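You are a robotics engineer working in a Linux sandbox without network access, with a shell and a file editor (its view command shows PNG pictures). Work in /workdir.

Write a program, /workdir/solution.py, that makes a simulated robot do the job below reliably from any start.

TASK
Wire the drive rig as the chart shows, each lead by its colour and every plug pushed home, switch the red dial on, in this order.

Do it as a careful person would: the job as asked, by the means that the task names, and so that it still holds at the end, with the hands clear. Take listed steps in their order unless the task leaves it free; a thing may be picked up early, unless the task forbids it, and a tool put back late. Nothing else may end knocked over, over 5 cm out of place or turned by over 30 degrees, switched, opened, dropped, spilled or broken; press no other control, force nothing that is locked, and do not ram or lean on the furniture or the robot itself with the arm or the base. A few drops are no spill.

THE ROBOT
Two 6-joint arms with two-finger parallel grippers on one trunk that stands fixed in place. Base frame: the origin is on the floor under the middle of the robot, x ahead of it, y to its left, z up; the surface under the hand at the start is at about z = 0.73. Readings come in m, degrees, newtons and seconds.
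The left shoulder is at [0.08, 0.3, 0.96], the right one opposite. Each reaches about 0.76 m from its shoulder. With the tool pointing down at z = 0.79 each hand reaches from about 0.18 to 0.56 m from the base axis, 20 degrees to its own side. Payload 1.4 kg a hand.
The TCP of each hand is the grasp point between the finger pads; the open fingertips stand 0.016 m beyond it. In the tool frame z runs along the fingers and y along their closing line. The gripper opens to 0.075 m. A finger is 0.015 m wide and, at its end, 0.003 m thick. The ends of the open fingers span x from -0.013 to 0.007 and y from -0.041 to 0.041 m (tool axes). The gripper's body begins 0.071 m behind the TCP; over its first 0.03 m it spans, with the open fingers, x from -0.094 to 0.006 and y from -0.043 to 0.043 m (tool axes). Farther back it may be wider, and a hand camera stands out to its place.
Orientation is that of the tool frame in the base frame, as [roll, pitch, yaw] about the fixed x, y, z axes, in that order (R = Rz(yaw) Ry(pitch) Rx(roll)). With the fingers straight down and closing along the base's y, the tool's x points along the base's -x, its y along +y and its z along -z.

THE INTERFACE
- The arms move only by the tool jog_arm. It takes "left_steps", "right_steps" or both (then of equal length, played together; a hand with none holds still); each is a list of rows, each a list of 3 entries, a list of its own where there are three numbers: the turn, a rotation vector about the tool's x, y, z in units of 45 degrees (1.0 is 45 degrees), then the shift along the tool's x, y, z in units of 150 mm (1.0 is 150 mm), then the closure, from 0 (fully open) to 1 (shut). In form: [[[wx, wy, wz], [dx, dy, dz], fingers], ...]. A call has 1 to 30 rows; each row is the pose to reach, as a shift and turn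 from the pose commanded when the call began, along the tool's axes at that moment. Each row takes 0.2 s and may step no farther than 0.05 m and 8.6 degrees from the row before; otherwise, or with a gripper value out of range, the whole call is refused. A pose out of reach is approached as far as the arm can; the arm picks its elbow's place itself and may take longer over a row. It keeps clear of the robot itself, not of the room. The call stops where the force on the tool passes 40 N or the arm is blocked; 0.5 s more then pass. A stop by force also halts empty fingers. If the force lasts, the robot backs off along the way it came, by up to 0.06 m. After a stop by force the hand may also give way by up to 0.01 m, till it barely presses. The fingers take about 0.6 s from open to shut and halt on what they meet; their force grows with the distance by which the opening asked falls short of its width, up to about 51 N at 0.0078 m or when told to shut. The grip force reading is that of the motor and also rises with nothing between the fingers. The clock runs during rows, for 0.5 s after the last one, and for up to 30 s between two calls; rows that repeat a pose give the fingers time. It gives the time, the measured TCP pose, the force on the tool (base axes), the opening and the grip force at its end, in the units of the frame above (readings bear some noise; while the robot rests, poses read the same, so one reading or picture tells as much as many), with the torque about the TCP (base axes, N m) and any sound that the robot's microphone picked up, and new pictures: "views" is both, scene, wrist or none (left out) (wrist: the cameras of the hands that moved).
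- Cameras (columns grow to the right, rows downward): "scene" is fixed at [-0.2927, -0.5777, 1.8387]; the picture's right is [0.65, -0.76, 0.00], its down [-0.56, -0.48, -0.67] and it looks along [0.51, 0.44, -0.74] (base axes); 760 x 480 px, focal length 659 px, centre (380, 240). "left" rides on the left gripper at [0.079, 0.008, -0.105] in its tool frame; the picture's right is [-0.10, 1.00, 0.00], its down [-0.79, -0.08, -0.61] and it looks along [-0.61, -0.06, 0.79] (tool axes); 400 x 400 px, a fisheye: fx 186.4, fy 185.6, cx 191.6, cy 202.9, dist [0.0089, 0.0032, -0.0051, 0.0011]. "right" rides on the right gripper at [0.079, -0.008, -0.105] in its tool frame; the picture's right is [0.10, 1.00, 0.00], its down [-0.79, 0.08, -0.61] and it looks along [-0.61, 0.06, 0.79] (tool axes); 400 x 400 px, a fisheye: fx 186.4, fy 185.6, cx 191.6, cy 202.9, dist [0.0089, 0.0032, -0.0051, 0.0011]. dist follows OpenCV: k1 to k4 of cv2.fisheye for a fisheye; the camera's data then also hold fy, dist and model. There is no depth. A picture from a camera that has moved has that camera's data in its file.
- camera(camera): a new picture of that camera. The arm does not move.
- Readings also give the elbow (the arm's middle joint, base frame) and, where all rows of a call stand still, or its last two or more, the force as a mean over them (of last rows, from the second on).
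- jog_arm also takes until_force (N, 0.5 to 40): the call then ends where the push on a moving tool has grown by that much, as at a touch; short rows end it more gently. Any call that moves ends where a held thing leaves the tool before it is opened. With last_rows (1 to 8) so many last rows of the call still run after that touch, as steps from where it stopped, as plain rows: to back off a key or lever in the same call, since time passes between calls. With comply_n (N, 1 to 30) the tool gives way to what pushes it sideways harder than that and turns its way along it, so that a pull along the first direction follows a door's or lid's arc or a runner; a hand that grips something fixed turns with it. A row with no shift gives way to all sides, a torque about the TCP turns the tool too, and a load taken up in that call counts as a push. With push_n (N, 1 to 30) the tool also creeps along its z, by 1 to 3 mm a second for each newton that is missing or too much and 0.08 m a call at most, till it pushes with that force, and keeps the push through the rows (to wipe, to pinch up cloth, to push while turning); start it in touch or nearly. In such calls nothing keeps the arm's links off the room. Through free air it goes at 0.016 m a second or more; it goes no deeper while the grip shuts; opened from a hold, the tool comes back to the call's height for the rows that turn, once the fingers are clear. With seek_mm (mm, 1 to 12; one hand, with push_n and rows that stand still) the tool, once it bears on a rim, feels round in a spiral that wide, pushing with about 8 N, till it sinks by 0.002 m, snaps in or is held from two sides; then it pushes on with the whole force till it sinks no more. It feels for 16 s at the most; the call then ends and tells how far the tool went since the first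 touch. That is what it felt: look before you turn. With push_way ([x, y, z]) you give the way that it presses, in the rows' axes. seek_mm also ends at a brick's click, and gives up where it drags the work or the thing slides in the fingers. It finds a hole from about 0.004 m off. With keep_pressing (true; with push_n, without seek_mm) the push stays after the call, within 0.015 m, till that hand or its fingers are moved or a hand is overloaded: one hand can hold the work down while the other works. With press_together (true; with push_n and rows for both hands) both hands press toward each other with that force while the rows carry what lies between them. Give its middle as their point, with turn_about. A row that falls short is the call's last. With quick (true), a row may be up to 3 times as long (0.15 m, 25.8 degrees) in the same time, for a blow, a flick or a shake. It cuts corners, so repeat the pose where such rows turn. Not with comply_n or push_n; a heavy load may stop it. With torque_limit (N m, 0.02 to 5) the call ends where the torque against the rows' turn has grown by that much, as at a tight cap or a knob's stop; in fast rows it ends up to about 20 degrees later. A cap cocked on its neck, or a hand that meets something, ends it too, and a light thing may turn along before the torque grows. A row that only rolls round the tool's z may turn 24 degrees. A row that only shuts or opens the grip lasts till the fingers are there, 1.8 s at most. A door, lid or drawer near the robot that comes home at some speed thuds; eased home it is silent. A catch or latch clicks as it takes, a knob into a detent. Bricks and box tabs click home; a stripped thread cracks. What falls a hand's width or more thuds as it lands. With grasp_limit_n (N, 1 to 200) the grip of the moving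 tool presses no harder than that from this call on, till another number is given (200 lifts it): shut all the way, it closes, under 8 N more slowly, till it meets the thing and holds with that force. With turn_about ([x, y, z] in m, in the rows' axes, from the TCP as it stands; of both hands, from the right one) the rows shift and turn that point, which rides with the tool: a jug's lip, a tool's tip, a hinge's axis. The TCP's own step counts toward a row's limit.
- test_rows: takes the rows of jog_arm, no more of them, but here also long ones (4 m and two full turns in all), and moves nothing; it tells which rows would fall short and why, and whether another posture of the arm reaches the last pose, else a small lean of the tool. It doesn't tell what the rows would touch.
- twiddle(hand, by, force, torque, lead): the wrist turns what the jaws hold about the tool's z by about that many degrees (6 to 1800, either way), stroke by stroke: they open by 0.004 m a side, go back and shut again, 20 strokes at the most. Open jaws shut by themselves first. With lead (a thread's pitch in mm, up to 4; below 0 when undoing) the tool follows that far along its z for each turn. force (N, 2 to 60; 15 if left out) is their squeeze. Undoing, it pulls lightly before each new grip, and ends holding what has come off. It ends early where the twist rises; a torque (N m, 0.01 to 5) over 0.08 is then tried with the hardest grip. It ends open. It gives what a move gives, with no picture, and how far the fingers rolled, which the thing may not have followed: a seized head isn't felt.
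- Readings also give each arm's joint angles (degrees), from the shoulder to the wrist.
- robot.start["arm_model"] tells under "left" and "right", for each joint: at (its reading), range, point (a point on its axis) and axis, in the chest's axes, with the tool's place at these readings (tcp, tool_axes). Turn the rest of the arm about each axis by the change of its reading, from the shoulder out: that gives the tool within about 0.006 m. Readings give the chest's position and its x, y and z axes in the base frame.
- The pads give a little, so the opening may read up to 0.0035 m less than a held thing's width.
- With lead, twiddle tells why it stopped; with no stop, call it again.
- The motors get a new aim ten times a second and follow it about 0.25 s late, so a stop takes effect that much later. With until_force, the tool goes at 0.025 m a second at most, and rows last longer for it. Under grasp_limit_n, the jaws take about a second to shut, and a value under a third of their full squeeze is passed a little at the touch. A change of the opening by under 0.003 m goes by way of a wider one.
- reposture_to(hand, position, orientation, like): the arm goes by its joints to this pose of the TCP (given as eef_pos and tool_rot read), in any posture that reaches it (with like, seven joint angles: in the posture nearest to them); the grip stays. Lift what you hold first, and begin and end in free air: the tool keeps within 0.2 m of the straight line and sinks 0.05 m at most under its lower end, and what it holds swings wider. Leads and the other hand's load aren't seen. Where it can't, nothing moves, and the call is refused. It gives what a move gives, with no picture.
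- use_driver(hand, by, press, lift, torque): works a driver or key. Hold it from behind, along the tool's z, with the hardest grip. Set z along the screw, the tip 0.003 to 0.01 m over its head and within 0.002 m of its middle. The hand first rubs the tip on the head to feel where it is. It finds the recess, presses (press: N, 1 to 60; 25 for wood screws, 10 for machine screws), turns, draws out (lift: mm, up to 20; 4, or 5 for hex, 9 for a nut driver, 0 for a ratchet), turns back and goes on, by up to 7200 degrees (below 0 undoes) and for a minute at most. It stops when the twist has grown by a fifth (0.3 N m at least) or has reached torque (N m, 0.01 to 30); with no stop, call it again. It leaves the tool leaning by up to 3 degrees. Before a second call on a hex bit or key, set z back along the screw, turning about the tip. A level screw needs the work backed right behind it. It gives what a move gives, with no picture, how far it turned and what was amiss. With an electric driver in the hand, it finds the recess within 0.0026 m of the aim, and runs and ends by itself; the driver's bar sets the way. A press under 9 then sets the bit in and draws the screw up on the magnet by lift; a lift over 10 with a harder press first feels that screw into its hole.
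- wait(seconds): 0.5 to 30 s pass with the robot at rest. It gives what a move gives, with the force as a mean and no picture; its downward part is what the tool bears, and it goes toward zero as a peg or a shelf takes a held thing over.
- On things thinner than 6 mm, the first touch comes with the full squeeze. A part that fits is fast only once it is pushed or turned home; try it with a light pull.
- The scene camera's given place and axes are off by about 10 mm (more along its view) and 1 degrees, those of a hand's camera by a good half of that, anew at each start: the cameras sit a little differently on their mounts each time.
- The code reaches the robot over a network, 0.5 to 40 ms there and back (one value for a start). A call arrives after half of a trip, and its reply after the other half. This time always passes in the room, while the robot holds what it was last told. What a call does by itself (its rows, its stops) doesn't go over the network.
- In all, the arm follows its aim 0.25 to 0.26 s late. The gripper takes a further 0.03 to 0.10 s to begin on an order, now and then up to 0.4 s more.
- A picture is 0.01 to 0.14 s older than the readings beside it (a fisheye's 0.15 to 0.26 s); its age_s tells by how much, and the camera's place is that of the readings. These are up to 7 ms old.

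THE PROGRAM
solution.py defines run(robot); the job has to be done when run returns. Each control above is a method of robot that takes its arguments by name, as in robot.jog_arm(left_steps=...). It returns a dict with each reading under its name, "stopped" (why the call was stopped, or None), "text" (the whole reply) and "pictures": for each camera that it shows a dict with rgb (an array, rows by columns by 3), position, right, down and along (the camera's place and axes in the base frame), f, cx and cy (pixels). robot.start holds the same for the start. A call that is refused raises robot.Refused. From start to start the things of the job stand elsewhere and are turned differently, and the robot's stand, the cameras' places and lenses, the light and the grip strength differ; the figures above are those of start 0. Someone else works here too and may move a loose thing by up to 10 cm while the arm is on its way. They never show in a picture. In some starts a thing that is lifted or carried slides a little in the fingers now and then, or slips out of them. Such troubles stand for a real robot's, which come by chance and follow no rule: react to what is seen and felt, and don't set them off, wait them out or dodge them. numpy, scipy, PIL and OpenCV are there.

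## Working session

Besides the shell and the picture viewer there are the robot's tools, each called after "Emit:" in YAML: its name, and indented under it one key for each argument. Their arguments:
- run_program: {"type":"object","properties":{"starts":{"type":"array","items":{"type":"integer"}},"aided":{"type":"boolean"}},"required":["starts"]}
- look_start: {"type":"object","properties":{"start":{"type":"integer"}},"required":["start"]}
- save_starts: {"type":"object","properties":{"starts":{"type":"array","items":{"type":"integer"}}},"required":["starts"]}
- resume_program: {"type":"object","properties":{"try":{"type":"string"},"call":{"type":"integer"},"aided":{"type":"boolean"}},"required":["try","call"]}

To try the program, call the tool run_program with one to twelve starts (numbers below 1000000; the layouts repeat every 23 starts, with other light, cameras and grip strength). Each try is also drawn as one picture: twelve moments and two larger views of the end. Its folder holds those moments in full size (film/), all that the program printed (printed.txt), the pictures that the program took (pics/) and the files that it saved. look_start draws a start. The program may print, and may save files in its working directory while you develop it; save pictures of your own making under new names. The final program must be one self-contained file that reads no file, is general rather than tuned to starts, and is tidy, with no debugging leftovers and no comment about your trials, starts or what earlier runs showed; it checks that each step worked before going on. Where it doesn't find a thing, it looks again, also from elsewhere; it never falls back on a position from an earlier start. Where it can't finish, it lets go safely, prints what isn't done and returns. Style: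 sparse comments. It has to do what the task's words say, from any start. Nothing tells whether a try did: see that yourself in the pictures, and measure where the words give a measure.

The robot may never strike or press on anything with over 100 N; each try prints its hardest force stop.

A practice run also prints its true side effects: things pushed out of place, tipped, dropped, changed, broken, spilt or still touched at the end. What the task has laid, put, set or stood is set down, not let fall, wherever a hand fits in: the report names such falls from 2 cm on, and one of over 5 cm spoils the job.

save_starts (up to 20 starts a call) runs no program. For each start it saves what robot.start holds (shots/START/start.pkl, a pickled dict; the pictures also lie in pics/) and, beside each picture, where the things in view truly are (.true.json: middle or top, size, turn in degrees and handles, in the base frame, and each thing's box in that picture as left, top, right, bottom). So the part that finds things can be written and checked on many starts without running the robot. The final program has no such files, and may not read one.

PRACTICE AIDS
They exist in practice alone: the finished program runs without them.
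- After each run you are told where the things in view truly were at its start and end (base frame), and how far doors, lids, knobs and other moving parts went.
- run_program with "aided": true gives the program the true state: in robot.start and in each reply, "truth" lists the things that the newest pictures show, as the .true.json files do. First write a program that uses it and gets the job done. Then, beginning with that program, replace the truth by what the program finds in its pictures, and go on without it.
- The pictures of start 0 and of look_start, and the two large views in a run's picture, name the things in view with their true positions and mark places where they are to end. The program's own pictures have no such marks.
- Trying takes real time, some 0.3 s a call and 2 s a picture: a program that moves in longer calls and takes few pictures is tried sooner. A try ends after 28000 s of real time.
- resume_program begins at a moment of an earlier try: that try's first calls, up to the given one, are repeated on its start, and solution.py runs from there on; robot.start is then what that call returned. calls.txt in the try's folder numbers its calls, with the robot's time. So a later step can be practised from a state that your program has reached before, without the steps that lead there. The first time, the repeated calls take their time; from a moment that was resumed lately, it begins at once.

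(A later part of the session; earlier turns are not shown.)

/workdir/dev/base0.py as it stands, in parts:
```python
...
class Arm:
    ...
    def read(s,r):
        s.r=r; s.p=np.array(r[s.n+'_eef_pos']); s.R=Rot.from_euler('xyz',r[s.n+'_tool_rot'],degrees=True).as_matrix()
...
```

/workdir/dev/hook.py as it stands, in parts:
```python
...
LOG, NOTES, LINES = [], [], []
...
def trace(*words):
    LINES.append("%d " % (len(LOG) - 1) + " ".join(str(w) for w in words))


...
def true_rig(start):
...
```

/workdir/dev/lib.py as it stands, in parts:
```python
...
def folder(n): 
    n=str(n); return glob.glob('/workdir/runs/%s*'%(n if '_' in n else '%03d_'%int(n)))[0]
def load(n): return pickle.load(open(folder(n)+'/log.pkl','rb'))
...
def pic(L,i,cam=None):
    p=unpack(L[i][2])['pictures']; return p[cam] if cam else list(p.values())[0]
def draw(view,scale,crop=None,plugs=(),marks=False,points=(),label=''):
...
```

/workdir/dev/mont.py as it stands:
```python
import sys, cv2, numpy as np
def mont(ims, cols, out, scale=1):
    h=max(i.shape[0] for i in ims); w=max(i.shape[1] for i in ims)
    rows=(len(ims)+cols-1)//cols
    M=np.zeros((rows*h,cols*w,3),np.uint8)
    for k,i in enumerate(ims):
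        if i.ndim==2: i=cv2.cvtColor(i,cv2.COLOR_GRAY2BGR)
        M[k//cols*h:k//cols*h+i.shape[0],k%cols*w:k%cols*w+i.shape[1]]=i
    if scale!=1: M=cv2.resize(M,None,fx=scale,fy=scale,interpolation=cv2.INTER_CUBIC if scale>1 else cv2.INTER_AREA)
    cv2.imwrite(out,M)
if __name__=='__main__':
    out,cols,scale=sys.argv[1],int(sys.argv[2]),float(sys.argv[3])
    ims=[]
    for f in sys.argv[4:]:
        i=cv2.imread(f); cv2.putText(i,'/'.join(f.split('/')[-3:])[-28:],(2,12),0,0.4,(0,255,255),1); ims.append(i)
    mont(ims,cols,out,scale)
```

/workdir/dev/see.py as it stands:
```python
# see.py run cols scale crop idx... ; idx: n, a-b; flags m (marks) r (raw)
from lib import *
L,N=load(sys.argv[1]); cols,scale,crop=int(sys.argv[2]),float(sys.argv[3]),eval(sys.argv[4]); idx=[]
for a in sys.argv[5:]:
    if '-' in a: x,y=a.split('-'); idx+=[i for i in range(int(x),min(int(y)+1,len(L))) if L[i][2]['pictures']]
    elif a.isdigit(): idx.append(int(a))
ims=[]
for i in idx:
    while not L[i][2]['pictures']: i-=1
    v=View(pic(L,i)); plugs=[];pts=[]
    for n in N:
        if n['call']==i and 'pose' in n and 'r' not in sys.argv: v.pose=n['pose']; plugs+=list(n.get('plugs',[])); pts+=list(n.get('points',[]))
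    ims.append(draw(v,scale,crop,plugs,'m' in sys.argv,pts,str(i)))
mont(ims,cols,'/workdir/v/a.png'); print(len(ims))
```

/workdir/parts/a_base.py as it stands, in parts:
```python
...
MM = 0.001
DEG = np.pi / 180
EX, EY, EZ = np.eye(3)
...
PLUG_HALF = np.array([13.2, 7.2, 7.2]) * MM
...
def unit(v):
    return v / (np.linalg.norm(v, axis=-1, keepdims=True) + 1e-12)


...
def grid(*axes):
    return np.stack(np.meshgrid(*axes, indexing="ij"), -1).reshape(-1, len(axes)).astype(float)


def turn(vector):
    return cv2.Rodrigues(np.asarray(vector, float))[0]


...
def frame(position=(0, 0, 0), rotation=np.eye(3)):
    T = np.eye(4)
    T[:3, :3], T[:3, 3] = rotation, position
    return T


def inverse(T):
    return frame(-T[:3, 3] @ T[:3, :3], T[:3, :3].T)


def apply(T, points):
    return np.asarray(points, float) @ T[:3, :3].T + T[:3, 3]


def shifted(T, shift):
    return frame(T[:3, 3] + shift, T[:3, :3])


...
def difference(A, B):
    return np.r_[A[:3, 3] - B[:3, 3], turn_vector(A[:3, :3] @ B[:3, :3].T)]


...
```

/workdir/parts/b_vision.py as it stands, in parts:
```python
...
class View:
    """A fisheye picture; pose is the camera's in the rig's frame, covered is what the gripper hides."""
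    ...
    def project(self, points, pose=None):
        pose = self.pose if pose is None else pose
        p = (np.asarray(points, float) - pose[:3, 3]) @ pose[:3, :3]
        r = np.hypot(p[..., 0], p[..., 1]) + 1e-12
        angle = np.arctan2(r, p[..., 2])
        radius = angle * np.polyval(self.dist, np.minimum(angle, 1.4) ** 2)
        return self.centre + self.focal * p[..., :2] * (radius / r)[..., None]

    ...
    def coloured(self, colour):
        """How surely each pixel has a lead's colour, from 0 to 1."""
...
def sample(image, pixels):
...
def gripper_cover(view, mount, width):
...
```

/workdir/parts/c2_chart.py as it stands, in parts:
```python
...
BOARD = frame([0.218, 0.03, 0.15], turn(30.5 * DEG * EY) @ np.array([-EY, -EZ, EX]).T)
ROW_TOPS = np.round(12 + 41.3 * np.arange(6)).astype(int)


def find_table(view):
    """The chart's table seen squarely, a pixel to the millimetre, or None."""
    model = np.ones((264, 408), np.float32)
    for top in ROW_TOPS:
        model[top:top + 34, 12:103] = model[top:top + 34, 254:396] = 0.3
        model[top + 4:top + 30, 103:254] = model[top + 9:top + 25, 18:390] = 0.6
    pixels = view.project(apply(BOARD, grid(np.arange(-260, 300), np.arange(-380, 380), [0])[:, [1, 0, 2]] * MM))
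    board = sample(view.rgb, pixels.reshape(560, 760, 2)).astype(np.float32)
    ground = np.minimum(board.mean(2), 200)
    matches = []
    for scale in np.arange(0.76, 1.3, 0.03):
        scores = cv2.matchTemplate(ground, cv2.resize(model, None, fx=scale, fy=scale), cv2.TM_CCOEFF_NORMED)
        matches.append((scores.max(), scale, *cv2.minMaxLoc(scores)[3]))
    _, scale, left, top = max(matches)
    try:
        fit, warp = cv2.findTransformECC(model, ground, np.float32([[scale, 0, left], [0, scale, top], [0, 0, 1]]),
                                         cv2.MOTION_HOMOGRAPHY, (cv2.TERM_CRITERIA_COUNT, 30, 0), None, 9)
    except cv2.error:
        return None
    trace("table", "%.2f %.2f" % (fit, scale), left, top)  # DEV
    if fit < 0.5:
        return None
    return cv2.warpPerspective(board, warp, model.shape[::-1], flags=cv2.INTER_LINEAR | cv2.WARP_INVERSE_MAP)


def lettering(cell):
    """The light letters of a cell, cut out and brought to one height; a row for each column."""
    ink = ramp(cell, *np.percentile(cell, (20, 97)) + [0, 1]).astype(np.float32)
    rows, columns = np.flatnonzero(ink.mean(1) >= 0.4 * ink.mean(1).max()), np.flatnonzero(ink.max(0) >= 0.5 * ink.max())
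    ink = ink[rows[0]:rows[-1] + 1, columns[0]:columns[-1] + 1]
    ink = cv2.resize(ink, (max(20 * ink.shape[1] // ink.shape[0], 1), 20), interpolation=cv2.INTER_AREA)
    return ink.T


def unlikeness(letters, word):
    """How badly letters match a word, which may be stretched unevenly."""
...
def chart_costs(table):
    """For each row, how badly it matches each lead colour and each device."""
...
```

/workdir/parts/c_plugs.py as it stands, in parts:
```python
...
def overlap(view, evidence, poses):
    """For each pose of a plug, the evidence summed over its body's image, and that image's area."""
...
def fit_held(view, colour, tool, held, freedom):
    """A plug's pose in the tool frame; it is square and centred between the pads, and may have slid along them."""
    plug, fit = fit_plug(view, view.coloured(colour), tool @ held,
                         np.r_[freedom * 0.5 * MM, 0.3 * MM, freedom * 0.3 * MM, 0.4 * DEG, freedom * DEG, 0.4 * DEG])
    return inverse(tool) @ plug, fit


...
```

Emit:
run_program:
  starts: [1,16,14,6,13,10]
  aided: true

```text
start 1: the program ran to its end; ended at 89 s after 50 calls; force stops 0; side effects: none; picture: runs/015_start1/film.png
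truly, at the start (base frame, m): green lead middle [0.312, 0.123, 0.741]; green plug middle [0.421, 0.154, 0.745], turned 89.0 degrees; green plug middle [0.42, 0.09, 0.745], turned 89.0 degrees; red lead middle [0.315, 0.391, 0.741]; red plug middle [0.424, 0.422, 0.745], turned 89.0 degrees; red plug middle [0.423, 0.358, 0.745], turned 89.0 degrees; white lead middle [0.31, -0.145, 0.741]; white plug middle [0.418, -0.114, 0.745], turned 89.0 degrees; white plug middle [0.418, -0.178, 0.745], turned 89.0 degrees; blue lead middle [0.308, -0.279, 0.741]; blue plug middle [0.417, -0.248, 0.745], turned 89.0 degrees; blue plug middle [0.416, -0.312, 0.745], turned 89.0 degrees; yellow lead middle [0.314, 0.257, 0.741]; yellow plug middle [0.422, 0.288, 0.745], turned 89.0 degrees; yellow plug middle [0.422, 0.224, 0.745], turned 89.0 degrees; orange lead middle [0.311, -0.011, 0.741]
truly, at the end (base frame, m): green lead middle [0.312, 0.123, 0.741]; green plug middle [0.421, 0.154, 0.745], turned 89.0 degrees; green plug middle [0.42, 0.09, 0.745], turned 89.0 degrees; red lead middle [0.315, 0.391, 0.741]; red plug middle [0.424, 0.422, 0.745], turned 89.0 degrees; white lead middle [0.31, -0.145, 0.741]; white plug middle [0.418, -0.114, 0.745], turned 89.0 degrees; white plug middle [0.418, -0.178, 0.745], turned 89.0 degrees; blue lead middle [0.308, -0.279, 0.741]; blue plug middle [0.417, -0.248, 0.745], turned 89.0 degrees; blue plug middle [0.416, -0.312, 0.745], turned 89.0 degrees; yellow lead middle [0.314, 0.257, 0.741]; yellow plug middle [0.422, 0.288, 0.745], turned 89.0 degrees; yellow plug middle [0.422, 0.224, 0.745], turned 89.0 degrees; orange lead middle [0.311, -0.011, 0.741]; orange plug middle [0.42, 0.02, 0.745], turned 89.0 degrees
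the chart cannot be read
calls 51 real 72 cpu 10

start 16: the program ran to its end; ended at 43 s after 31 calls; force stops 0; side effects: none; picture: runs/015_start16/film.png
truly, at the start (base frame, m): green lead middle [0.366, 0.017, 0.741]; green plug middle [0.475, 0.049, 0.745], turned 90.0 degrees; green plug middle [0.475, -0.015, 0.745], turned 90.0 degrees; red lead middle [0.366, 0.285, 0.741]; red plug middle [0.475, 0.317, 0.745], turned 90.0 degrees; red plug middle [0.475, 0.253, 0.745], turned 90.0 degrees; white lead middle [0.366, -0.251, 0.741]; white plug middle [0.475, -0.219, 0.745], turned 90.0 degrees; white plug middle [0.475, -0.283, 0.745], turned 90.0 degrees; blue lead middle [0.366, -0.385, 0.741]; blue plug middle [0.475, -0.353, 0.745], turned 90.0 degrees; blue plug middle [0.475, -0.417, 0.745], turned 90.0 degrees; yellow lead middle [0.366, 0.151, 0.741]; yellow plug middle [0.475, 0.183, 0.745], turned 90.0 degrees; yellow plug middle [0.475, 0.119, 0.745], turned 90.0 degrees; orange lead middle [0.366, -0.117, 0.741]
truly, at the end (base frame, m): green lead middle [0.366, 0.017, 0.741]; green plug middle [0.475, 0.049, 0.745], turned 90.0 degrees; green plug middle [0.475, -0.015, 0.745], turned 90.0 degrees; red lead middle [0.366, 0.285, 0.741]; red plug middle [0.475, 0.317, 0.745], turned 90.0 degrees; red plug middle [0.475, 0.253, 0.745], turned 90.0 degrees; white lead middle [0.366, -0.251, 0.741]; white plug middle [0.475, -0.219, 0.745], turned 90.0 degrees; white plug middle [0.475, -0.283, 0.745], turned 90.0 degrees; blue lead middle [0.366, -0.385, 0.741]; blue plug middle [0.475, -0.353, 0.745], turned 90.0 degrees; blue plug middle [0.475, -0.417, 0.745], turned 90.0 degrees; yellow lead middle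 [0.366, 0.151, 0.741]; yellow plug middle [0.475, 0.183, 0.745], turned 90.0 degrees; yellow plug middle [0.475, 0.119, 0.745], turned 90.0 degrees; orange lead middle [0.366, -0.117, 0.741]
{'green': ('PORT 1', 'X MOTOR'), 'white': ('PORT 2', 'Z MOTOR'), 'red': ('PORT 3', 'Y MOTOR'), 'yellow': ('PORT 4', 'DOOR SWITCH'), 'blue': ('PORT 5', 'SHUTTER'), 'orange': ('PORT 6', 'LAMP')}
calls 32 real 45 cpu 7

start 14: the program ran to its end; ended at 48 s after 37 calls; force stops 0; side effects: none; picture: runs/015_start14/film.png
truly, at the start (base frame, m): green lead middle [0.371, -0.044, 0.741]; green plug middle [0.479, -0.011, 0.745], turned 90.0 degrees; green plug middle [0.479, -0.075, 0.745], turned 90.0 degrees; red lead middle [0.369, 0.224, 0.741]; red plug middle [0.477, 0.257, 0.745], turned 90.0 degrees; red plug middle [0.478, 0.193, 0.745], turned 90.0 degrees; white lead middle [0.372, -0.312, 0.741]; white plug middle [0.48, -0.279, 0.745], turned 90.0 degrees; white plug middle [0.481, -0.343, 0.745], turned 90.0 degrees; blue lead middle [0.373, -0.446, 0.741]; blue plug middle [0.481, -0.413, 0.745], turned 90.0 degrees; blue plug middle [0.481, -0.477, 0.745], turned 90.0 degrees; yellow lead middle [0.37, 0.09, 0.741]; yellow plug middle [0.478, 0.123, 0.745], turned 90.0 degrees; yellow plug middle [0.478, 0.059, 0.745], turned 90.0 degrees; orange lead middle [0.371, -0.178, 0.741]
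truly, at the end (base frame, m): green lead middle [0.371, -0.044, 0.741]; green plug middle [0.479, -0.011, 0.745], turned 90.0 degrees; green plug middle [0.479, -0.075, 0.745], turned 90.0 degrees; red lead middle [0.369, 0.224, 0.741]; red plug middle [0.477, 0.257, 0.745], turned 90.0 degrees; red plug middle [0.478, 0.193, 0.745], turned 90.0 degrees; white lead middle [0.372, -0.312, 0.741]; white plug middle [0.48, -0.279, 0.745], turned 90.0 degrees; white plug middle [0.481, -0.343, 0.745], turned 90.0 degrees; blue lead middle [0.373, -0.446, 0.741]; blue plug middle [0.481, -0.413, 0.745], turned 90.0 degrees; blue plug middle [0.481, -0.477, 0.745], turned 90.0 degrees; yellow lead middle [0.37, 0.09, 0.741]; yellow plug middle [0.478, 0.123, 0.745], turned 90.0 degrees; yellow plug middle [0.478, 0.059, 0.745], turned 90.0 degrees; orange lead middle [0.371, -0.178, 0.741]
{'green': ('PORT 1', 'X MOTOR'), 'white': ('PORT 2', 'Z MOTOR'), 'red': ('PORT 3', 'Y MOTOR'), 'yellow': ('PORT 4', 'DOOR SWITCH'), 'blue': ('PORT 5', 'SHUTTER'), 'orange': ('PORT 6', 'LAMP')}
calls 38 real 51 cpu 7

start 6: the program ran to its end; ended at 44 s after 33 calls; force stops 0; side effects: none; picture: runs/015_start6/film.png
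truly, at the start (base frame, m): green lead middle [0.316, -0.083, 0.741]; green plug middle [0.425, -0.051, 0.745], turned 90.0 degrees; green plug middle [0.425, -0.115, 0.745], turned 90.0 degrees; red lead middle [0.316, 0.185, 0.741]; red plug middle [0.425, 0.217, 0.745], turned 90.0 degrees; red plug middle [0.425, 0.153, 0.745], turned 90.0 degrees; white lead middle [0.316, -0.351, 0.741]; white plug middle [0.425, -0.319, 0.745], turned 90.0 degrees; white plug middle [0.425, -0.383, 0.745], turned 90.0 degrees; blue lead middle [0.316, -0.485, 0.741]; blue plug middle [0.425, -0.453, 0.745], turned 90.0 degrees; blue plug middle [0.425, -0.517, 0.745], turned 90.0 degrees; yellow lead middle [0.316, 0.051, 0.741]; yellow plug middle [0.425, 0.083, 0.745], turned 90.0 degrees; yellow plug middle [0.425, 0.019, 0.745], turned 90.0 degrees; orange lead middle [0.316, -0.217, 0.741]
truly, at the end (base frame, m): green lead middle [0.316, -0.083, 0.741]; green plug middle [0.425, -0.051, 0.745], turned 90.0 degrees; green plug middle [0.425, -0.115, 0.745], turned 90.0 degrees; red lead middle [0.316, 0.185, 0.741]; red plug middle [0.425, 0.217, 0.745], turned 90.0 degrees; red plug middle [0.425, 0.153, 0.745], turned 90.0 degrees; white lead middle [0.316, -0.351, 0.741]; white plug middle [0.425, -0.319, 0.745], turned 90.0 degrees; white plug middle [0.425, -0.383, 0.745], turned 90.0 degrees; blue lead middle [0.316, -0.485, 0.741]; blue plug middle [0.425, -0.453, 0.745], turned 90.0 degrees; blue plug middle [0.425, -0.517, 0.745], turned 90.0 degrees; yellow lead middle [0.316, 0.051, 0.741]; yellow plug middle [0.425, 0.083, 0.745], turned 90.0 degrees; yellow plug middle [0.425, 0.019, 0.745], turned 90.0 degrees; orange lead middle [0.316, -0.217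, 0.741]
{'green': ('PORT 1', 'X MOTOR'), 'white': ('PORT 2', 'Z MOTOR'), 'red': ('PORT 3', 'Y MOTOR'), 'yellow': ('PORT 4', 'DOOR SWITCH'), 'blue': ('PORT 5', 'SHUTTER'), 'orange': ('PORT 6', 'LAMP')}
calls 34 real 45 cpu 7

start 13: the program ran to its end; ended at 91 s after 50 calls; force stops 0; side effects: none; picture: runs/015_start13/film.png
truly, at the start (base frame, m): green lead middle [0.303, 0.114, 0.741]; green plug middle [0.411, 0.147, 0.745], turned 90.0 degrees; green plug middle [0.411, 0.083, 0.745], turned 90.0 degrees; red lead middle [0.301, 0.382, 0.741]; red plug middle [0.409, 0.415, 0.745], turned 90.0 degrees; red plug middle [0.409, 0.351, 0.745], turned 90.0 degrees; white lead middle [0.304, -0.154, 0.741]; white plug middle [0.413, -0.121, 0.745], turned 90.0 degrees; white plug middle [0.413, -0.185, 0.745], turned 90.0 degrees; blue lead middle [0.305, -0.288, 0.741]; blue plug middle [0.413, -0.255, 0.745], turned 90.0 degrees; blue plug middle [0.414, -0.319, 0.745], turned 90.0 degrees; yellow lead middle [0.302, 0.248, 0.741]; yellow plug middle [0.41, 0.281, 0.745], turned 90.0 degrees; yellow plug middle [0.41, 0.217, 0.745], turned 90.0 degrees; orange lead middle [0.303, -0.02, 0.741]
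truly, at the end (base frame, m): green lead middle [0.303, 0.114, 0.741]; green plug middle [0.411, 0.147, 0.745], turned 90.0 degrees; green plug middle [0.411, 0.083, 0.745], turned 90.0 degrees; red lead middle [0.301, 0.382, 0.741]; red plug middle [0.409, 0.415, 0.745], turned 90.0 degrees; red plug middle [0.409, 0.351, 0.745], turned 90.0 degrees; white lead middle [0.304, -0.154, 0.741]; white plug middle [0.413, -0.121, 0.745], turned 90.0 degrees; white plug middle [0.413, -0.185, 0.745], turned 90.0 degrees; blue lead middle [0.305, -0.288, 0.741]; blue plug middle [0.414, -0.255, 0.745], turned 90.0 degrees; blue plug middle [0.414, -0.319, 0.745], turned 90.0 degrees; yellow lead middle [0.302, 0.248, 0.741]; yellow plug middle [0.41, 0.281, 0.745], turned 90.0 degrees; yellow plug middle [0.41, 0.217, 0.745], turned 90.0 degrees; orange lead middle [0.303, -0.02, 0.741]
the chart cannot be read
calls 51 real 78 cpu 10

start 10: the program ran to its end; ended at 57 s after 39 calls; force stops 0; side effects: none; picture: runs/015_start10/film.png
truly, at the start (base frame, m): green lead middle [0.351, 0.014, 0.741]; green plug middle [0.459, 0.047, 0.745], turned 91.0 degrees; green plug middle [0.46, -0.017, 0.745], turned 91.0 degrees; red lead middle [0.348, 0.282, 0.741]; red plug middle [0.456, 0.315, 0.745], turned 91.0 degrees; red plug middle [0.457, 0.251, 0.745], turned 91.0 degrees; white lead middle [0.354, -0.254, 0.741]; white plug middle [0.462, -0.221, 0.745], turned 91.0 degrees; white plug middle [0.462, -0.285, 0.745], turned 91.0 degrees; blue lead middle [0.355, -0.388, 0.741]; blue plug middle [0.463, -0.355, 0.745], turned 91.0 degrees; blue plug middle [0.464, -0.419, 0.745], turned 91.0 degrees; yellow lead middle [0.349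, 0.148, 0.741]; yellow plug middle [0.457, 0.181, 0.745], turned 91.0 degrees; yellow plug middle [0.458, 0.117, 0.745], turned 91.0 degrees; orange lead middle [0.352, -0.12, 0.741]
truly, at the end (base frame, m): green lead middle [0.351, 0.014, 0.741]; green plug middle [0.459, 0.047, 0.745], turned 91.0 degrees; green plug middle [0.46, -0.017, 0.745], turned 91.0 degrees; red lead middle [0.348, 0.282, 0.741]; red plug middle [0.456, 0.315, 0.745], turned 91.0 degrees; red plug middle [0.457, 0.251, 0.745], turned 91.0 degrees; white lead middle [0.354, -0.254, 0.741]; white plug middle [0.462, -0.221, 0.745], turned 91.0 degrees; white plug middle [0.462, -0.285, 0.745], turned 91.0 degrees; blue lead middle [0.355, -0.388, 0.741]; blue plug middle [0.463, -0.355, 0.745], turned 91.0 degrees; blue plug middle [0.464, -0.419, 0.745], turned 91.0 degrees; yellow lead middle [0.349, 0.148, 0.741]; yellow plug middle [0.457, 0.181, 0.745], turned 91.0 degrees; yellow plug middle [0.458, 0.117, 0.745], turned 91.0 degrees; orange lead middle [0.352, -0.12, 0.741]
the chart cannot be read
calls 40 real 57 cpu 8
```

```bash
cd /workdir && for s in 1 16 10; do echo == $s; grep -vE "settle|locate|mount" runs/015_start$s/trace.txt | cut -c1-150; done; cd dev; python - <<'E'
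from lib import *
ims=[]
for s,ii in((1,(15,18,21,24)),(16,(15,17,24,26)),(10,(15,17,32,38))):
    L,N=load('015_start%d'%s)
    for i in ii:
        while not L[i][2]['pictures']: i-=1
        ims.append(draw(View(pic(L,i)),1,label='%d:%d'%(s,i)))
mont(ims,4,'/workdir/v/a.png')
E
```

```text
== 1
12 rig [503.1 86.1 738.0 0.0 0.0 -5.5]
15 table 0.78 0.88 193 154
15 chart [3 5 0 2 4 1] [0 2 1 4 3 5] 0.72 0.55
18 table 0.44 0.94 207 169
21 table 0.39 0.85 410 155
24 table 0.45 0.94 214 169
27 table 0.46 0.88 208 173
30 table 0.45 0.94 207 170
33 table 0.46 0.91 209 172
36 dial 48.0 0.95
40 dial grip 0.0099 [40.2 -65.3 95.9 180.0 42.2 -135.0]
42 dial turned 0.0099 [38.2 -57.2 94.8 180.0 42.3 142.0] 
45 REPLY None | heard: click
49 dial -45.0 0.97
== 16
12 rig [547.8 -38.4 738.0 0.0 0.0 -0.5]
15 table 0.70 1.06 104 180
15 chart [3 5 0 2 4 1] [0 2 1 4 3 5] 0.69 1.17
17 table 0.71 1.06 102 181
17 chart [3 5 0 2 4 1] [0 2 1 4 3 5] 1.40 2.22
19 dial 45.0 0.96
22 dial grip 0.0101 [40.6 -62.8 97.3 180.0 35.0 -135.0]
24 REPLY None | heard: click
24 dial turned 0.0101 [40.5 -57.4 97.3 179.8 35.0 135.2] click
30 dial -45.0 0.97
== 10
12 rig [537.0 -52.8 738.0 0.0 0.0 3.6]
15 table 0.25 1.12 68 75
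17 table 0.28 0.82 159 174
19 table 0.26 0.79 166 175
22 table 0.27 0.82 131 174
25 table 0.28 0.82 157 174
27 dial 43.5 0.97
30 dial grip 0.0099 [43.0 -61.1 98.9 179.9 28.0 -135.1]
32 REPLY None | heard: click
32 dial turned 0.0099 [41.7 -59.5 99.1 -180.0 28.1 135.4] click
38 dial -46.5 0.96
```

View /workdir/v/a.png

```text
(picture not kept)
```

```bash
cd /workdir && python - <<'E'
p='/workdir/parts/c2_chart.py'; s=open(p).read()
a=s.index("BOARD = "); b=s.index("def lettering")
s=s[:a]+'''ROW_TOPS = np.round(12 + 41.3 * np.arange(6)).astype(int)


def behind_the_rig(view, yaw):
    """The picture laid on a plane that leans like the chart's board, a pixel to the millimetre."""
    plane = frame([0.22, 0.03, 0.15], turn(yaw * EZ) @ turn(30 * DEG * EY) @ np.array([-EZ, -EY, -EX]).T)
    pixels = view.project(apply(plane, grid(np.arange(-280, 320), np.arange(-480, 480), [0]) * MM))
    return sample(view.rgb, pixels.reshape(600, 960, 2)).astype(np.float32)


def find_table(view):
    """The chart's table seen squarely, or None."""
    def scaled(image, scale):
        return cv2.resize(image, None, fx=scale, fy=scale, interpolation=cv2.INTER_AREA)

    model, matches = np.ones((264, 408), np.float32), []
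    for top in ROW_TOPS:
        model[top:top + 34, 12:103] = model[top:top + 34, 254:396] = 0.3
        model[top + 4:top + 30, 103:254] = model[top + 9:top + 25, 18:390] = 0.6
    for yaw in np.arange(-35, 36, 5) * DEG:
        grey = scaled(behind_the_rig(view, yaw), 0.5).mean(2)
        for scale in np.arange(0.7, 1.4, 0.03):
            scores = cv2.matchTemplate(grey, scaled(model, scale / 2), cv2.TM_CCOEFF_NORMED)
            matches.append((scores.max(), yaw, scale, *cv2.minMaxLoc(scores)[3]))
    _, yaw, scale, left, top = max(matches)
    board, warp = behind_the_rig(view, yaw), np.float32([[scale, 0, 2 * left], [0, scale, 2 * top], [0, 0, 1]])
    try:
        fit, warp = cv2.findTransformECC(model, board.mean(2), warp, cv2.MOTION_HOMOGRAPHY,
                                         (cv2.TERM_CRITERIA_COUNT, 30, 0), None, 9)
    except cv2.error:
        return None
    trace("table", "%.2f %.2f %.2f %d" % (max(matches)[0], fit, scale, round(yaw / DEG)), left, top)  # DEV
    if fit < 0.55:
        return None
    return cv2.warpPerspective(board, warp, model.shape[::-1], flags=cv2.INTER_LINEAR | cv2.WARP_INVERSE_MAP)


'''+s[b:]
open(p,'w').write(s)
E
cd dev; cat > t5.py <<'E'
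from lib import *
ims=[]
for s in (1,16,14,6,13,10):
    L,N=load('015_start%d'%s); out=[]
    for n in N:
        if 'tool' in n and n['tool'][2,3]>.2:
            v=View(pic(L,n['call'])); v.pose=n['pose']; t0=time.process_time(); t=find_table(v); dt=time.process_time()-t0
            if t is None: out.append('None '+LINES[-1]); continue
            c=chart_costs(t); (a,ma),(b,mb)=map(assignment,c)
            out.append('%s %s%.2f %s%.2f'%(LINES[-1].split()[3],'' if list(a)==[3,5,0,2,4,1] else 'BAD',ma,'' if list(b)==[0,2,1,4,3,5] else 'BAD',mb))
            if len(out)<3: ims.append(t[:,:,::-1].astype(np.uint8))
    print(s,' | '.join(out),'%.1f'%dt)
mont(ims,4,'/workdir/v/a.png')
E
python t5.py
```

```text
1 0.78 0.70 0.86 | 0.80 0.71 1.00 | 0.80 0.66 0.68 | 0.82 0.71 0.87 | 0.82 0.62 0.52 | 0.82 0.70 0.94 | 0.82 0.61 0.42 4.8
16 0.70 0.70 1.17 | 0.71 0.71 1.04 4.8
14 0.76 0.70 1.11 | 0.78 0.72 1.02 | 0.79 0.72 0.81 | 0.77 0.71 0.76 4.4
6 0.78 0.72 1.30 | 0.80 0.71 1.29 | 0.82 0.70 1.17 4.5
13 0.78 0.70 0.86 | 0.80 0.71 1.00 | 0.80 0.66 0.68 | 0.82 0.71 0.87 | 0.82 0.62 0.52 | 0.82 0.70 0.94 | 0.82 0.61 0.42 4.5
10 0.80 0.72 1.26 | 0.80 0.72 1.13 | 0.81 0.73 0.89 | 0.80 0.70 1.15 | 0.80 0.72 0.97 4.0
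```

View /workdir/v/a.png

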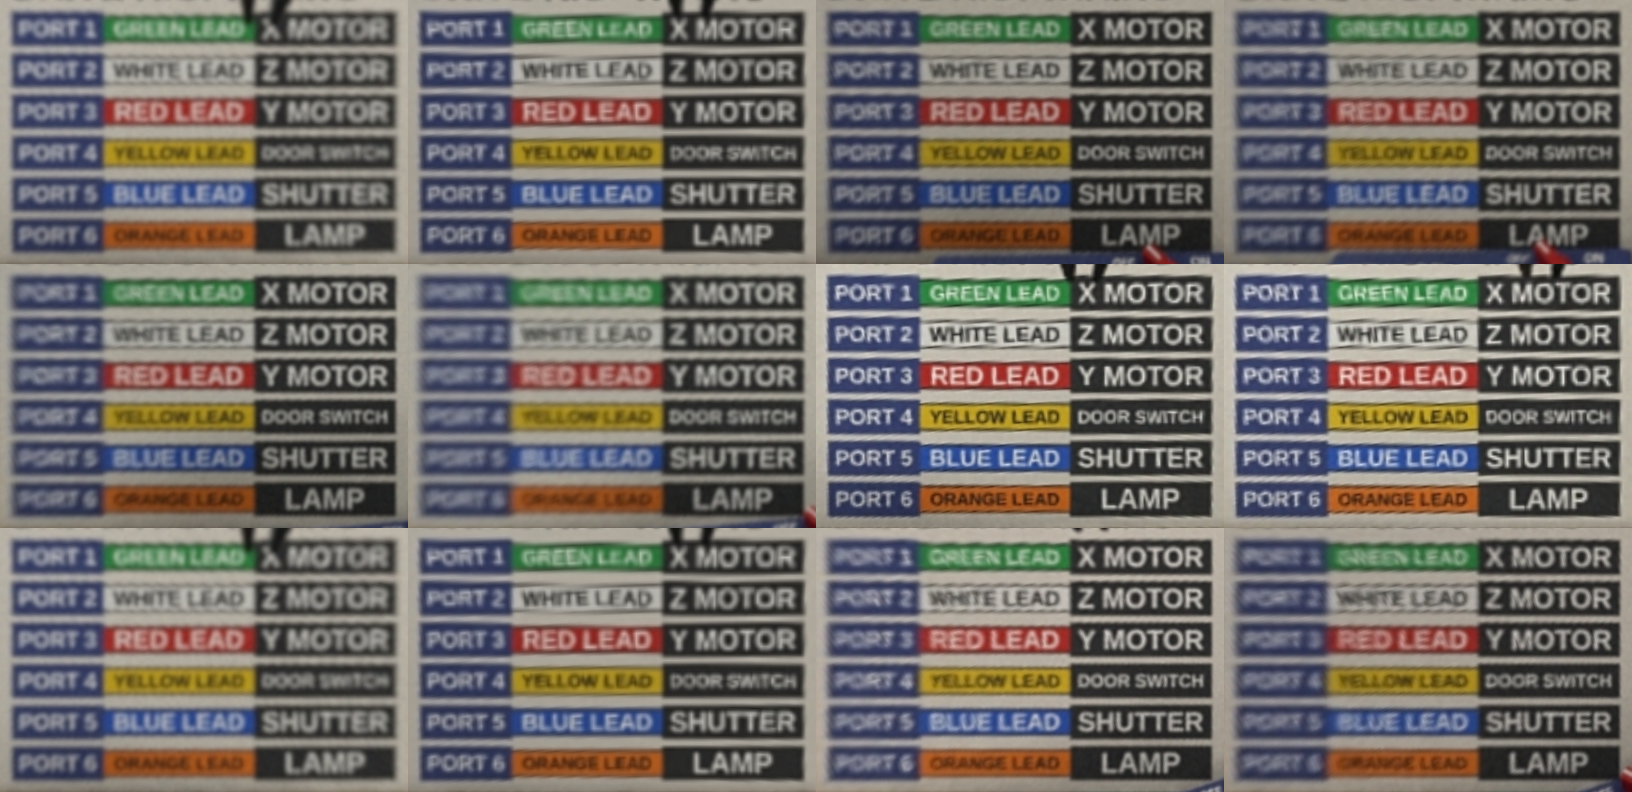

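```bash
cd /workdir/dev && python - <<'E'
s=open('lib.py').read()
s=s.replace("return glob.glob('/workdir/runs/%s*'%(n if '_' in n else '%03d_'%int(n)))[0]","return glob.glob('/workdir/runs/%s'%(n if '_' in n else '%03d_start%s'%(int(n.split(':')[0]),n.split(':')[1]) if ':' in n else '%03d_*'%int(n)))[0]")
open('lib.py','w').write(s)
E
sed -i 's/for s in (1,16,14,6,13,10)/for s in (1,)/' t5.py; python t5.py; cd ..; n=$(grep -n "pushed PORT 3" runs/013_start2/trace.txt | head -1 | cut -d: -f1); sed -n "$((n-8)),$((n+12))p" runs/013_start2/trace.txt | cut -c1-170; echo; n=$(grep -n "pushed X MOTOR" runs/013_start4/trace.txt | head -1 | cut -d: -f1); sed -n "$((n-8)),$((n+12))p" runs/013_start4/trace.txt | cut -c1-170
```

```text
1 0.78 0.72 0.48 | 0.80 0.67 1.23 | 0.79 0.70 1.20 | 0.81 0.67 1.25 | 0.81 0.71 1.17 | 0.82 0.66 0.93 | 0.82 0.71 1.19 4.0
358   locate left [-0.2 -0.3 -0.0 0.0 -0.0 -0.1] sd [0.2 0.2 0.3 0.1 0.3 0.1] q 0.88
358 hold 0.014 [-26.1 16.3 32.6 -0.1 -0.1 0.3] slid [-0.8 -0.0 0.4 0.0 -0.7 -0.1] 0.61 ERR [-0.2 -0.0 -0.4] true yaw 1 pitch -1
358   miss [-0.1 1.6 0.5 0.1 0.1 -0.3]
360   locate left [0.1 0.1 -0.1 0.0 -0.1 0.0] sd [0.2 0.2 0.3 0.0 0.3 0.1] q 0.89
360 hold 0.014 [-27.3 18.3 33.3 0.3 0.1 -0.3] slid [-0.8 -0.0 0.4 0.0 -1.1 -0.1] 0.63 ERR [-0.4 -0.0 -0.7] true yaw -0 pitch 0
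360   miss [1.1 -0.2 -0.1 -0.3 -0.1 0.3]
363   locate left [-0.0 -0.0 0.1 -0.1 0.1 -0.2] sd [0.2 0.2 0.2 0.1 0.3 0.1] q 0.85
363 hold 0.014 [-16.7 18.1 33.4 0.2 0.6 -0.6] slid [-1.1 0.0 0.2 0.0 0.7 -0.0] 0.52 ERR [-1.8 -0.0 0.4] true yaw -0 pitch -1
363 pushed PORT 3 (0, 0) 17 [6.5 -0.2 -0.0 0.2 0.6 -0.6]
365   locate left [-0.1 0.4 -0.1 0.1 -0.0 0.1] sd [0.2 0.2 0.2 0.1 0.3 0.1] q 0.85
365 hold 0.014 [-16.9 18.1 33.5 0.6 0.8 -0.6] slid [-0.3 0.0 0.3 0.0 -0.2 -0.1] 0.52 ERR [-2.0 0.0 -0.5] true yaw -0 pitch 0
365 pushed PORT 3 (0, 0) 22 [6.3 -0.1 0.0 0.6 0.8 -0.6]
366 REPLY None | heard: snap
366 pushed PORT 3 (0, 0) 26 SNAP
370   locate left [-19.1 -1.0 0.6 0.2 0.7 1.0] sd [0.4 0.3 0.5 0.1 0.3 0.1] q 0.85
370 walk cost 1.00
370 plan red [-57.0 259.9 7.5 3.2 -0.4 -3.9] -> Y MOTOR False
372   locate left [-18.1 0.2 -0.1 -0.8 1.4 -0.3] sd [1.1 0.5 0.6 0.1 0.3 0.2] q 0.70
372 walk cost 1.00
372 plan red [-54.7 249.8 7.4 -1.5 0.1 50.9] -> Y MOTOR True
372 with left 27

430   locate left [-0.2 0.0 0.0 -0.0 -0.0 0.0] sd [0.6 0.4 0.2 0.1 0.3 0.2] q 0.90
430 hold 0.014 [-27.6 295.3 34.7 0.1 0.1 -0.2] slid [-1.3 0.2 0.5 -0.0 0.3 -0.0] 0.44 ERR [-5.1 0.2 1.7] true yaw 0 pitch 0
430   miss [1.4 -0.3 -1.5 -0.1 -0.1 0.2]
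432   locate left [-0.3 0.0 0.0 0.0 -0.1 -0.1] sd [0.6 0.4 0.2 0.1 0.3 0.2] q 0.90
432 hold 0.014 [-27.2 295.1 32.5 -0.2 -0.1 -0.2] slid [-0.5 0.0 0.3 0.0 0.0 -0.0] 0.50 ERR [-5.8 1.0 1.5] true yaw 0 pitch -1
432   miss [1.0 -0.0 0.7 0.2 0.1 0.2]
435   locate left [-0.2 -0.1 -0.1 -0.0 -0.0 0.1] sd [0.6 0.4 0.2 0.1 0.3 0.2] q 0.90
435 hold 0.014 [-27.4 295.7 29.4 -0.4 1.6 -0.1] slid [-0.3 0.0 0.3 -0.0 -0.1 -0.0] 0.46 ERR [-6.0 0.6 1.4] true yaw 0 pitch 1
435 pushed X MOTOR (0, 0) 17 [-4.2 0.6 -4.4 -0.4 1.6 -0.1]
437   locate left [0.0 0.5 0.1 0.1 -0.1 0.1] sd [0.6 0.4 0.2 0.1 0.3 0.2] q 0.91
437 hold 0.014 [-26.7 295.7 33.2 0.1 0.1 0.3] slid [-0.5 0.0 0.3 0.0 0.3 -0.0] 0.51 ERR [-6.3 0.6 1.2] true yaw 1 pitch 0
437   miss [0.5 -0.8 0.9 -0.1 -0.1 -0.3]
439   locate left [-0.1 -0.2 -0.1 0.1 0.1 -0.0] sd [0.6 0.4 0.2 0.1 0.3 0.2] q 0.88
439 hold 0.014 [-27.0 295.7 35.0 0.1 0.3 0.0] slid [-0.5 0.0 0.3 0.0 0.1 -0.0] 0.43 ERR [-5.5 0.6 1.0] true yaw 0 pitch 0
439   miss [0.8 -0.7 -0.9 -0.1 -0.3 -0.0]
441   locate left [0.1 0.0 0.1 -0.0 -0.1 -0.0] sd [0.6 0.4 0.3 0.1 0.3 0.2] q 0.93
441 hold 0.014 [-27.5 294.3 32.0 -0.0 0.2 -0.1] slid [-0.7 0.0 0.5 0.0 0.1 -0.0] 0.51 ERR [-6.1 1.2 1.0] true yaw 0 pitch 0
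441   miss [1.3 0.8 2.0 0.0 -0.2 0.1]
443   locate left [-0.2 -0.1 -0.1 0.0 0.1 0.0] sd [0.6 0.4 0.2 0.1 0.3 0.2] q 0.89
443 hold 0.014 [-27.6 295.7 35.4 0.1 0.3 0.0] slid [-1.1 -0.0 0.5 0.0 0.3 -0.0] 0.44 ERR [-7.2 0.6 2.4] true yaw 0 pitch -1
443   miss [1.4 -0.7 -1.3 -0.1 -0.3 -0.0]
```

```bash
cd /workdir/dev && cat > t6.py <<'E'
from lib import *
for s in (0,2,3,4):
    L,N=load('13:%d'%s); rig=true_rig(L[0][2]); last=None; out=[]
    for i,(n,kw,r) in enumerate(L):
        T=[apply(inverse(rig),t['centre'])*1e3 for t in r.get('truth') or [] if t['name']=='green plug']
        T=[t for t in T if abs(t[1]-90)<12 and t[2]>28 and t[0]>-16]
        if T and (last is None or np.abs(T[0]-last).max()>.5): last=T[0]; out.append('%d %s'%(i,T[0]))
    print(s,' | '.join(out))
E
python t6.py
```

```text
0 46 [-13.4  89.9  33. ] | 364 [-12.4  89.9  33. ]
2 51 [-13.4  90.1  34. ] | 304 [-12.4  90.1  34. ] | 366 [ 8.6 90.6 34. ] | 390 [ 8.6 90.6 33. ]
3 53 [-14.2  90.3  33. ] | 192 [-13.2  90.3  33. ] | 417 [-12.2  90.2  33. ]
4 46 [-13.9  90.1  33. ] | 240 [-12.9  90.1  33. ] | 434 [-11.9  90.1  33. ]
```

```bash
cd /workdir/dev && grep -h "^12   locate" ../runs/015*/trace.txt ../runs/013*/trace.txt | awk '{printf "%s ", $NF}'; echo; cat > t7.py <<'E'
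from lib import *
import re
for s in (0,2,3,4):
    L,N=load('13:%d'%s); T=open(folder('13:%d'%s)+'/trace.txt').read().split('\n'); col={}
    for l in T:
        w=l.split()
        if len(w)>2 and w[1]=='plan': c=w[2]
        if len(w)>2 and w[1]=='gripped': g=int(w[0])
        if len(w)>2 and w[1] in('hold','gripped'): col[int(w[0])]=(c,g)
    look={n['call']:n for n in N if 'tool' in n}; pl={n['call']:n for n in N if 'plugs' in n}; res={}
    for i,(c,g) in col.items():
        n=look[i]; v=View(pic(L,i)); v.pose=n['pose']; v.covered=gripper_cover(v,n['mount'],n['width'])
        held=inverse(look[g]['tool'])@pl[g]['plugs'][0]; P=n['tool']@held
        now,fit=fit_held(v,c,n['tool'],held,4); d=difference(n['tool']@now,P); los=unit(P[:3,3]-v.pose[:3,3]); up=unit(np.cross(los,P[:3,1]))
        ev=((2*v.coloured(c)-1)*(v.covered==0)).astype(np.float32); sh=np.arange(-12,12.1,.5)
        ins,ar=overlap(v,ev,np.array([shifted(P,k*MM*up) for k in sh]))
        res.setdefault((g,c[0]),[]).append((d[:3]@up*1e3,d[4]/DEG,sh[ins.argmax()],(ins/ar).max()))
    print(s,' | '.join('%s%d %.1f/%.1f p%.0f o%.0f/%.0f f%.1f'%(k[1],len(r),np.min(r,0)[0],np.max(r,0)[0],np.abs(r).max(0)[1],np.min(r,0)[2],np.max(r,0)[2],np.min(r,0)[3]) for k,r in res.items() if len(r)>2))
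E
python t7.py; python see.py 013_start4 6 3 "(155,165,255,265)" 424 432 435 155 283 239 2>&1 | tail -1
```

```text
0.88 0.91 0.95 0.84 0.89 0.86 0.95 0.87 0.86 0.89 0.89 0.95 0.95 0.92 0.94 0.91 0.98 0.91 0.95 0.91 
0 g4 -0.2/0.1 p1 o-7/-2 f0.3 | o4 -0.4/0.0 p1 o-2/-1 f0.5 | w5 -0.0/0.1 p1 o-0/8 f0.2 | w5 -0.6/0.1 p1 o-8/8 f0.0 | y5 -0.3/0.0 p1 o-1/-1 f0.6 | y6 -0.2/-0.0 p1 o-1/-1 f0.5 | b4 -0.4/-0.3 p1 o-6/-1 f0.4 | b3 0.0/0.2 p1 o-2/-0 f0.5 | r5 -0.4/0.0 p1 o-2/-1 f0.4 | r4 0.0/0.1 p0 o-10/-1 f0.3 | o5 -1.5/-0.0 p2 o-2/-1 f0.6 | g5 -0.2/0.0 p3 o-12/-8 f0.2
2 g5 -0.2/-0.0 p1 o-8/-2 f-0.1 | o4 -0.1/0.1 p0 o-2/-1 f0.5 | w6 0.0/0.0 p0 o-0/0 f0.1 | w6 -0.0/0.5 p1 o-12/8 f-0.3 | y6 -0.1/0.1 p1 o-1/-0 f0.4 | y6 -0.1/0.2 p1 o-1/-0 f0.6 | b5 -0.3/0.0 p1 o-4/-0 f0.4 | b3 0.1/0.2 p0 o-2/-0 f0.5 | r8 -0.4/0.2 p1 o-9/-0 f0.2 | r5 -0.0/0.0 p0 o-6/-0 f0.2 | o4 -0.2/0.0 p1 o-1/-0 f0.5 | g4 0.0/0.2 p1 o-12/-10 f-0.0
3 g6 -0.2/0.1 p1 o-9/-6 f0.2 | o5 0.0/1.0 p4 o-1/-1 f0.6 | w4 -0.0/0.1 p1 o0/8 f0.4 | w5 -0.2/0.1 p1 o-1/9 f-0.2 | y4 -0.2/0.0 p1 o-2/-0 f0.5 | y3 -0.0/0.3 p2 o-0/0 f0.5 | b6 -0.3/-0.1 p1 o-5/-0 f0.4 | b3 -0.2/0.1 p1 o-2/-1 f0.4 | r5 -0.2/0.8 p4 o-2/-1 f0.5 | r4 -0.1/0.0 p1 o-11/-0 f0.2 | o4 -0.3/0.7 p4 o-1/-0 f0.6 | g3 0.0/0.1 p0 o-12/-10 f0.2
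4 g4 -0.5/0.1 p2 o-7/-2 f0.2 | o6 -0.3/0.0 p2 o-2/-2 f0.4 | w4 -0.1/0.1 p1 o-0/8 f0.2 | w4 -0.1/0.3 p1 o-7/8 f0.0 | y4 -0.4/0.0 p0 o-1/-0 f0.6 | y5 -0.4/0.0 p0 o-2/-1 f0.5 | b4 -0.2/-0.1 p1 o-2/-1 f0.3 | b4 -0.1/0.2 p2 o-1/-1 f0.5 | r5 -0.2/0.4 p2 o-4/-2 f0.3 | r4 -0.0/0.1 p0 o-10/-0 f0.2 | o4 -0.3/0.1 p2 o-2/-1 f0.5 | g11 -0.1/0.0 p1 o-12/-7 f0.1
6
```

View /workdir/v/a.png

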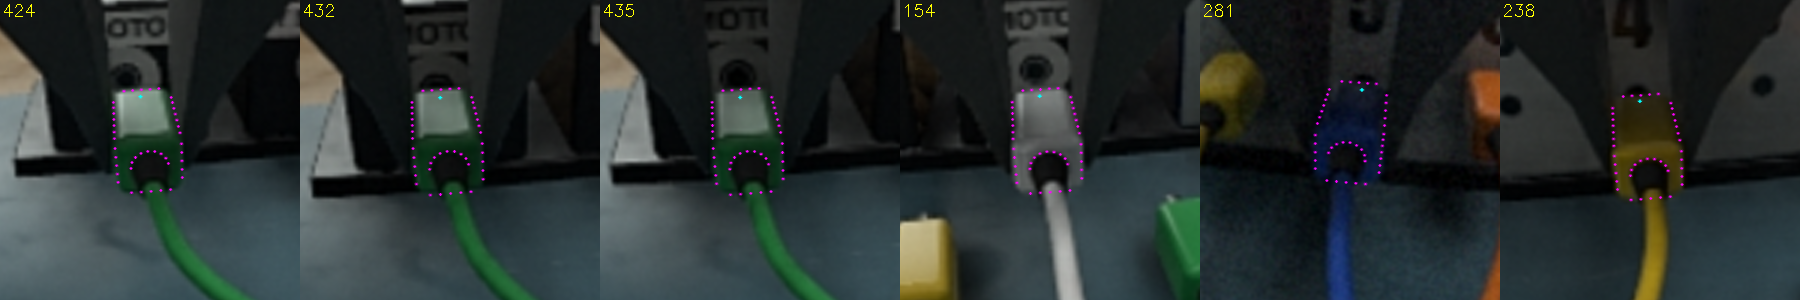

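```bash
cd /workdir/dev && cat > t8.py <<'E'
from lib import *
def tail_face(view, plug, margin):
    ys,zs=np.arange(-5.6,5.7,0.4),np.arange(-1.2-margin,6.3+margin,0.2)
    points=grid([-PLUG_HALF[0]/MM],ys,zs).reshape(len(ys),len(zs),3)*MM
    return np.log(sample(view.value,view.project(apply(plug,points)))+8)
for s in sys.argv[1:]:
    L,N=load(s); T=open(folder(s)+'/trace.txt').read().split('\n'); col={}
    for l in T:
        w=l.split()
        if len(w)>2 and w[1]=='plan': c=w[2]
        if len(w)>2 and w[1]=='gripped': g=int(w[0])
        if len(w)>2 and w[1] in('hold','gripped'): col[int(w[0])]=(c,g)
    look={n['call']:n for n in N if 'tool' in n}; pl={n['call']:n for n in N if 'plugs' in n}; res={}
    for i,(c,g) in col.items():
        n=look[i]; v=View(pic(L,i)); v.pose=n['pose']
        held=inverse(look[g]['tool'])@pl[g]['plugs'][0]; P=n['tool']@held
        if i==g: ref=tail_face(v,P,0); continue
        sc=cv2.matchTemplate(tail_face(v,P,5),ref,cv2.TM_CCOEFF_NORMED)[0]
        res.setdefault((g,c[0]),[]).append((sc.argmax()*.2-5,sc.max()))
    print(s,' | '.join('%s %.1f/%.1f c%.2f'%(k[1],np.min(r,0)[0],np.max(r,0)[0],np.min(r,0)[1]) for k,r in res.items() if len(r)>2))
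E
python t8.py 13:0 13:2 13:3 13:4
```

```text
13:0 g 0.0/0.0 c0.99 | o 0.2/0.2 c0.99 | w -0.2/-0.2 c0.97 | w -0.8/-0.8 c0.90 | y 0.2/0.4 c0.85 | y 0.0/0.2 c0.98 | b -0.2/-0.2 c0.98 | r -0.2/0.0 c0.88 | r 0.4/0.6 c0.78 | o -2.2/0.2 c0.99 | g -1.0/-0.8 c0.99
13:2 g 0.0/0.0 c0.98 | o -0.2/0.0 c1.00 | w -0.2/0.0 c0.99 | w -0.2/0.0 c0.89 | y 0.2/0.2 c0.87 | y 0.0/0.0 c0.93 | b 0.0/0.2 c0.99 | r -0.2/0.0 c0.97 | r 0.2/0.2 c0.84 | o 0.0/0.0 c0.96 | g 0.0/0.2 c0.99
13:3 g 0.0/0.2 c0.98 | o 0.0/0.0 c0.97 | w -0.2/0.0 c0.97 | w 0.0/0.0 c0.86 | y 0.2/0.4 c0.91 | b 0.2/0.4 c0.96 | r 0.0/0.2 c0.94 | r 0.2/0.4 c0.89 | o -0.2/-0.2 c0.97
13:4 g 0.0/0.0 c0.99 | o 0.2/0.4 c0.97 | w 0.0/0.0 c0.97 | w -0.2/0.0 c0.92 | y -0.2/-0.2 c0.90 | y -0.4/-0.2 c0.89 | b 0.0/0.4 c0.98 | b 0.2/0.2 c0.97 | r -0.2/0.0 c0.95 | r 0.2/0.4 c0.89 | o 0.2/0.2 c0.99 | g 0.2/0.2 c0.97
```

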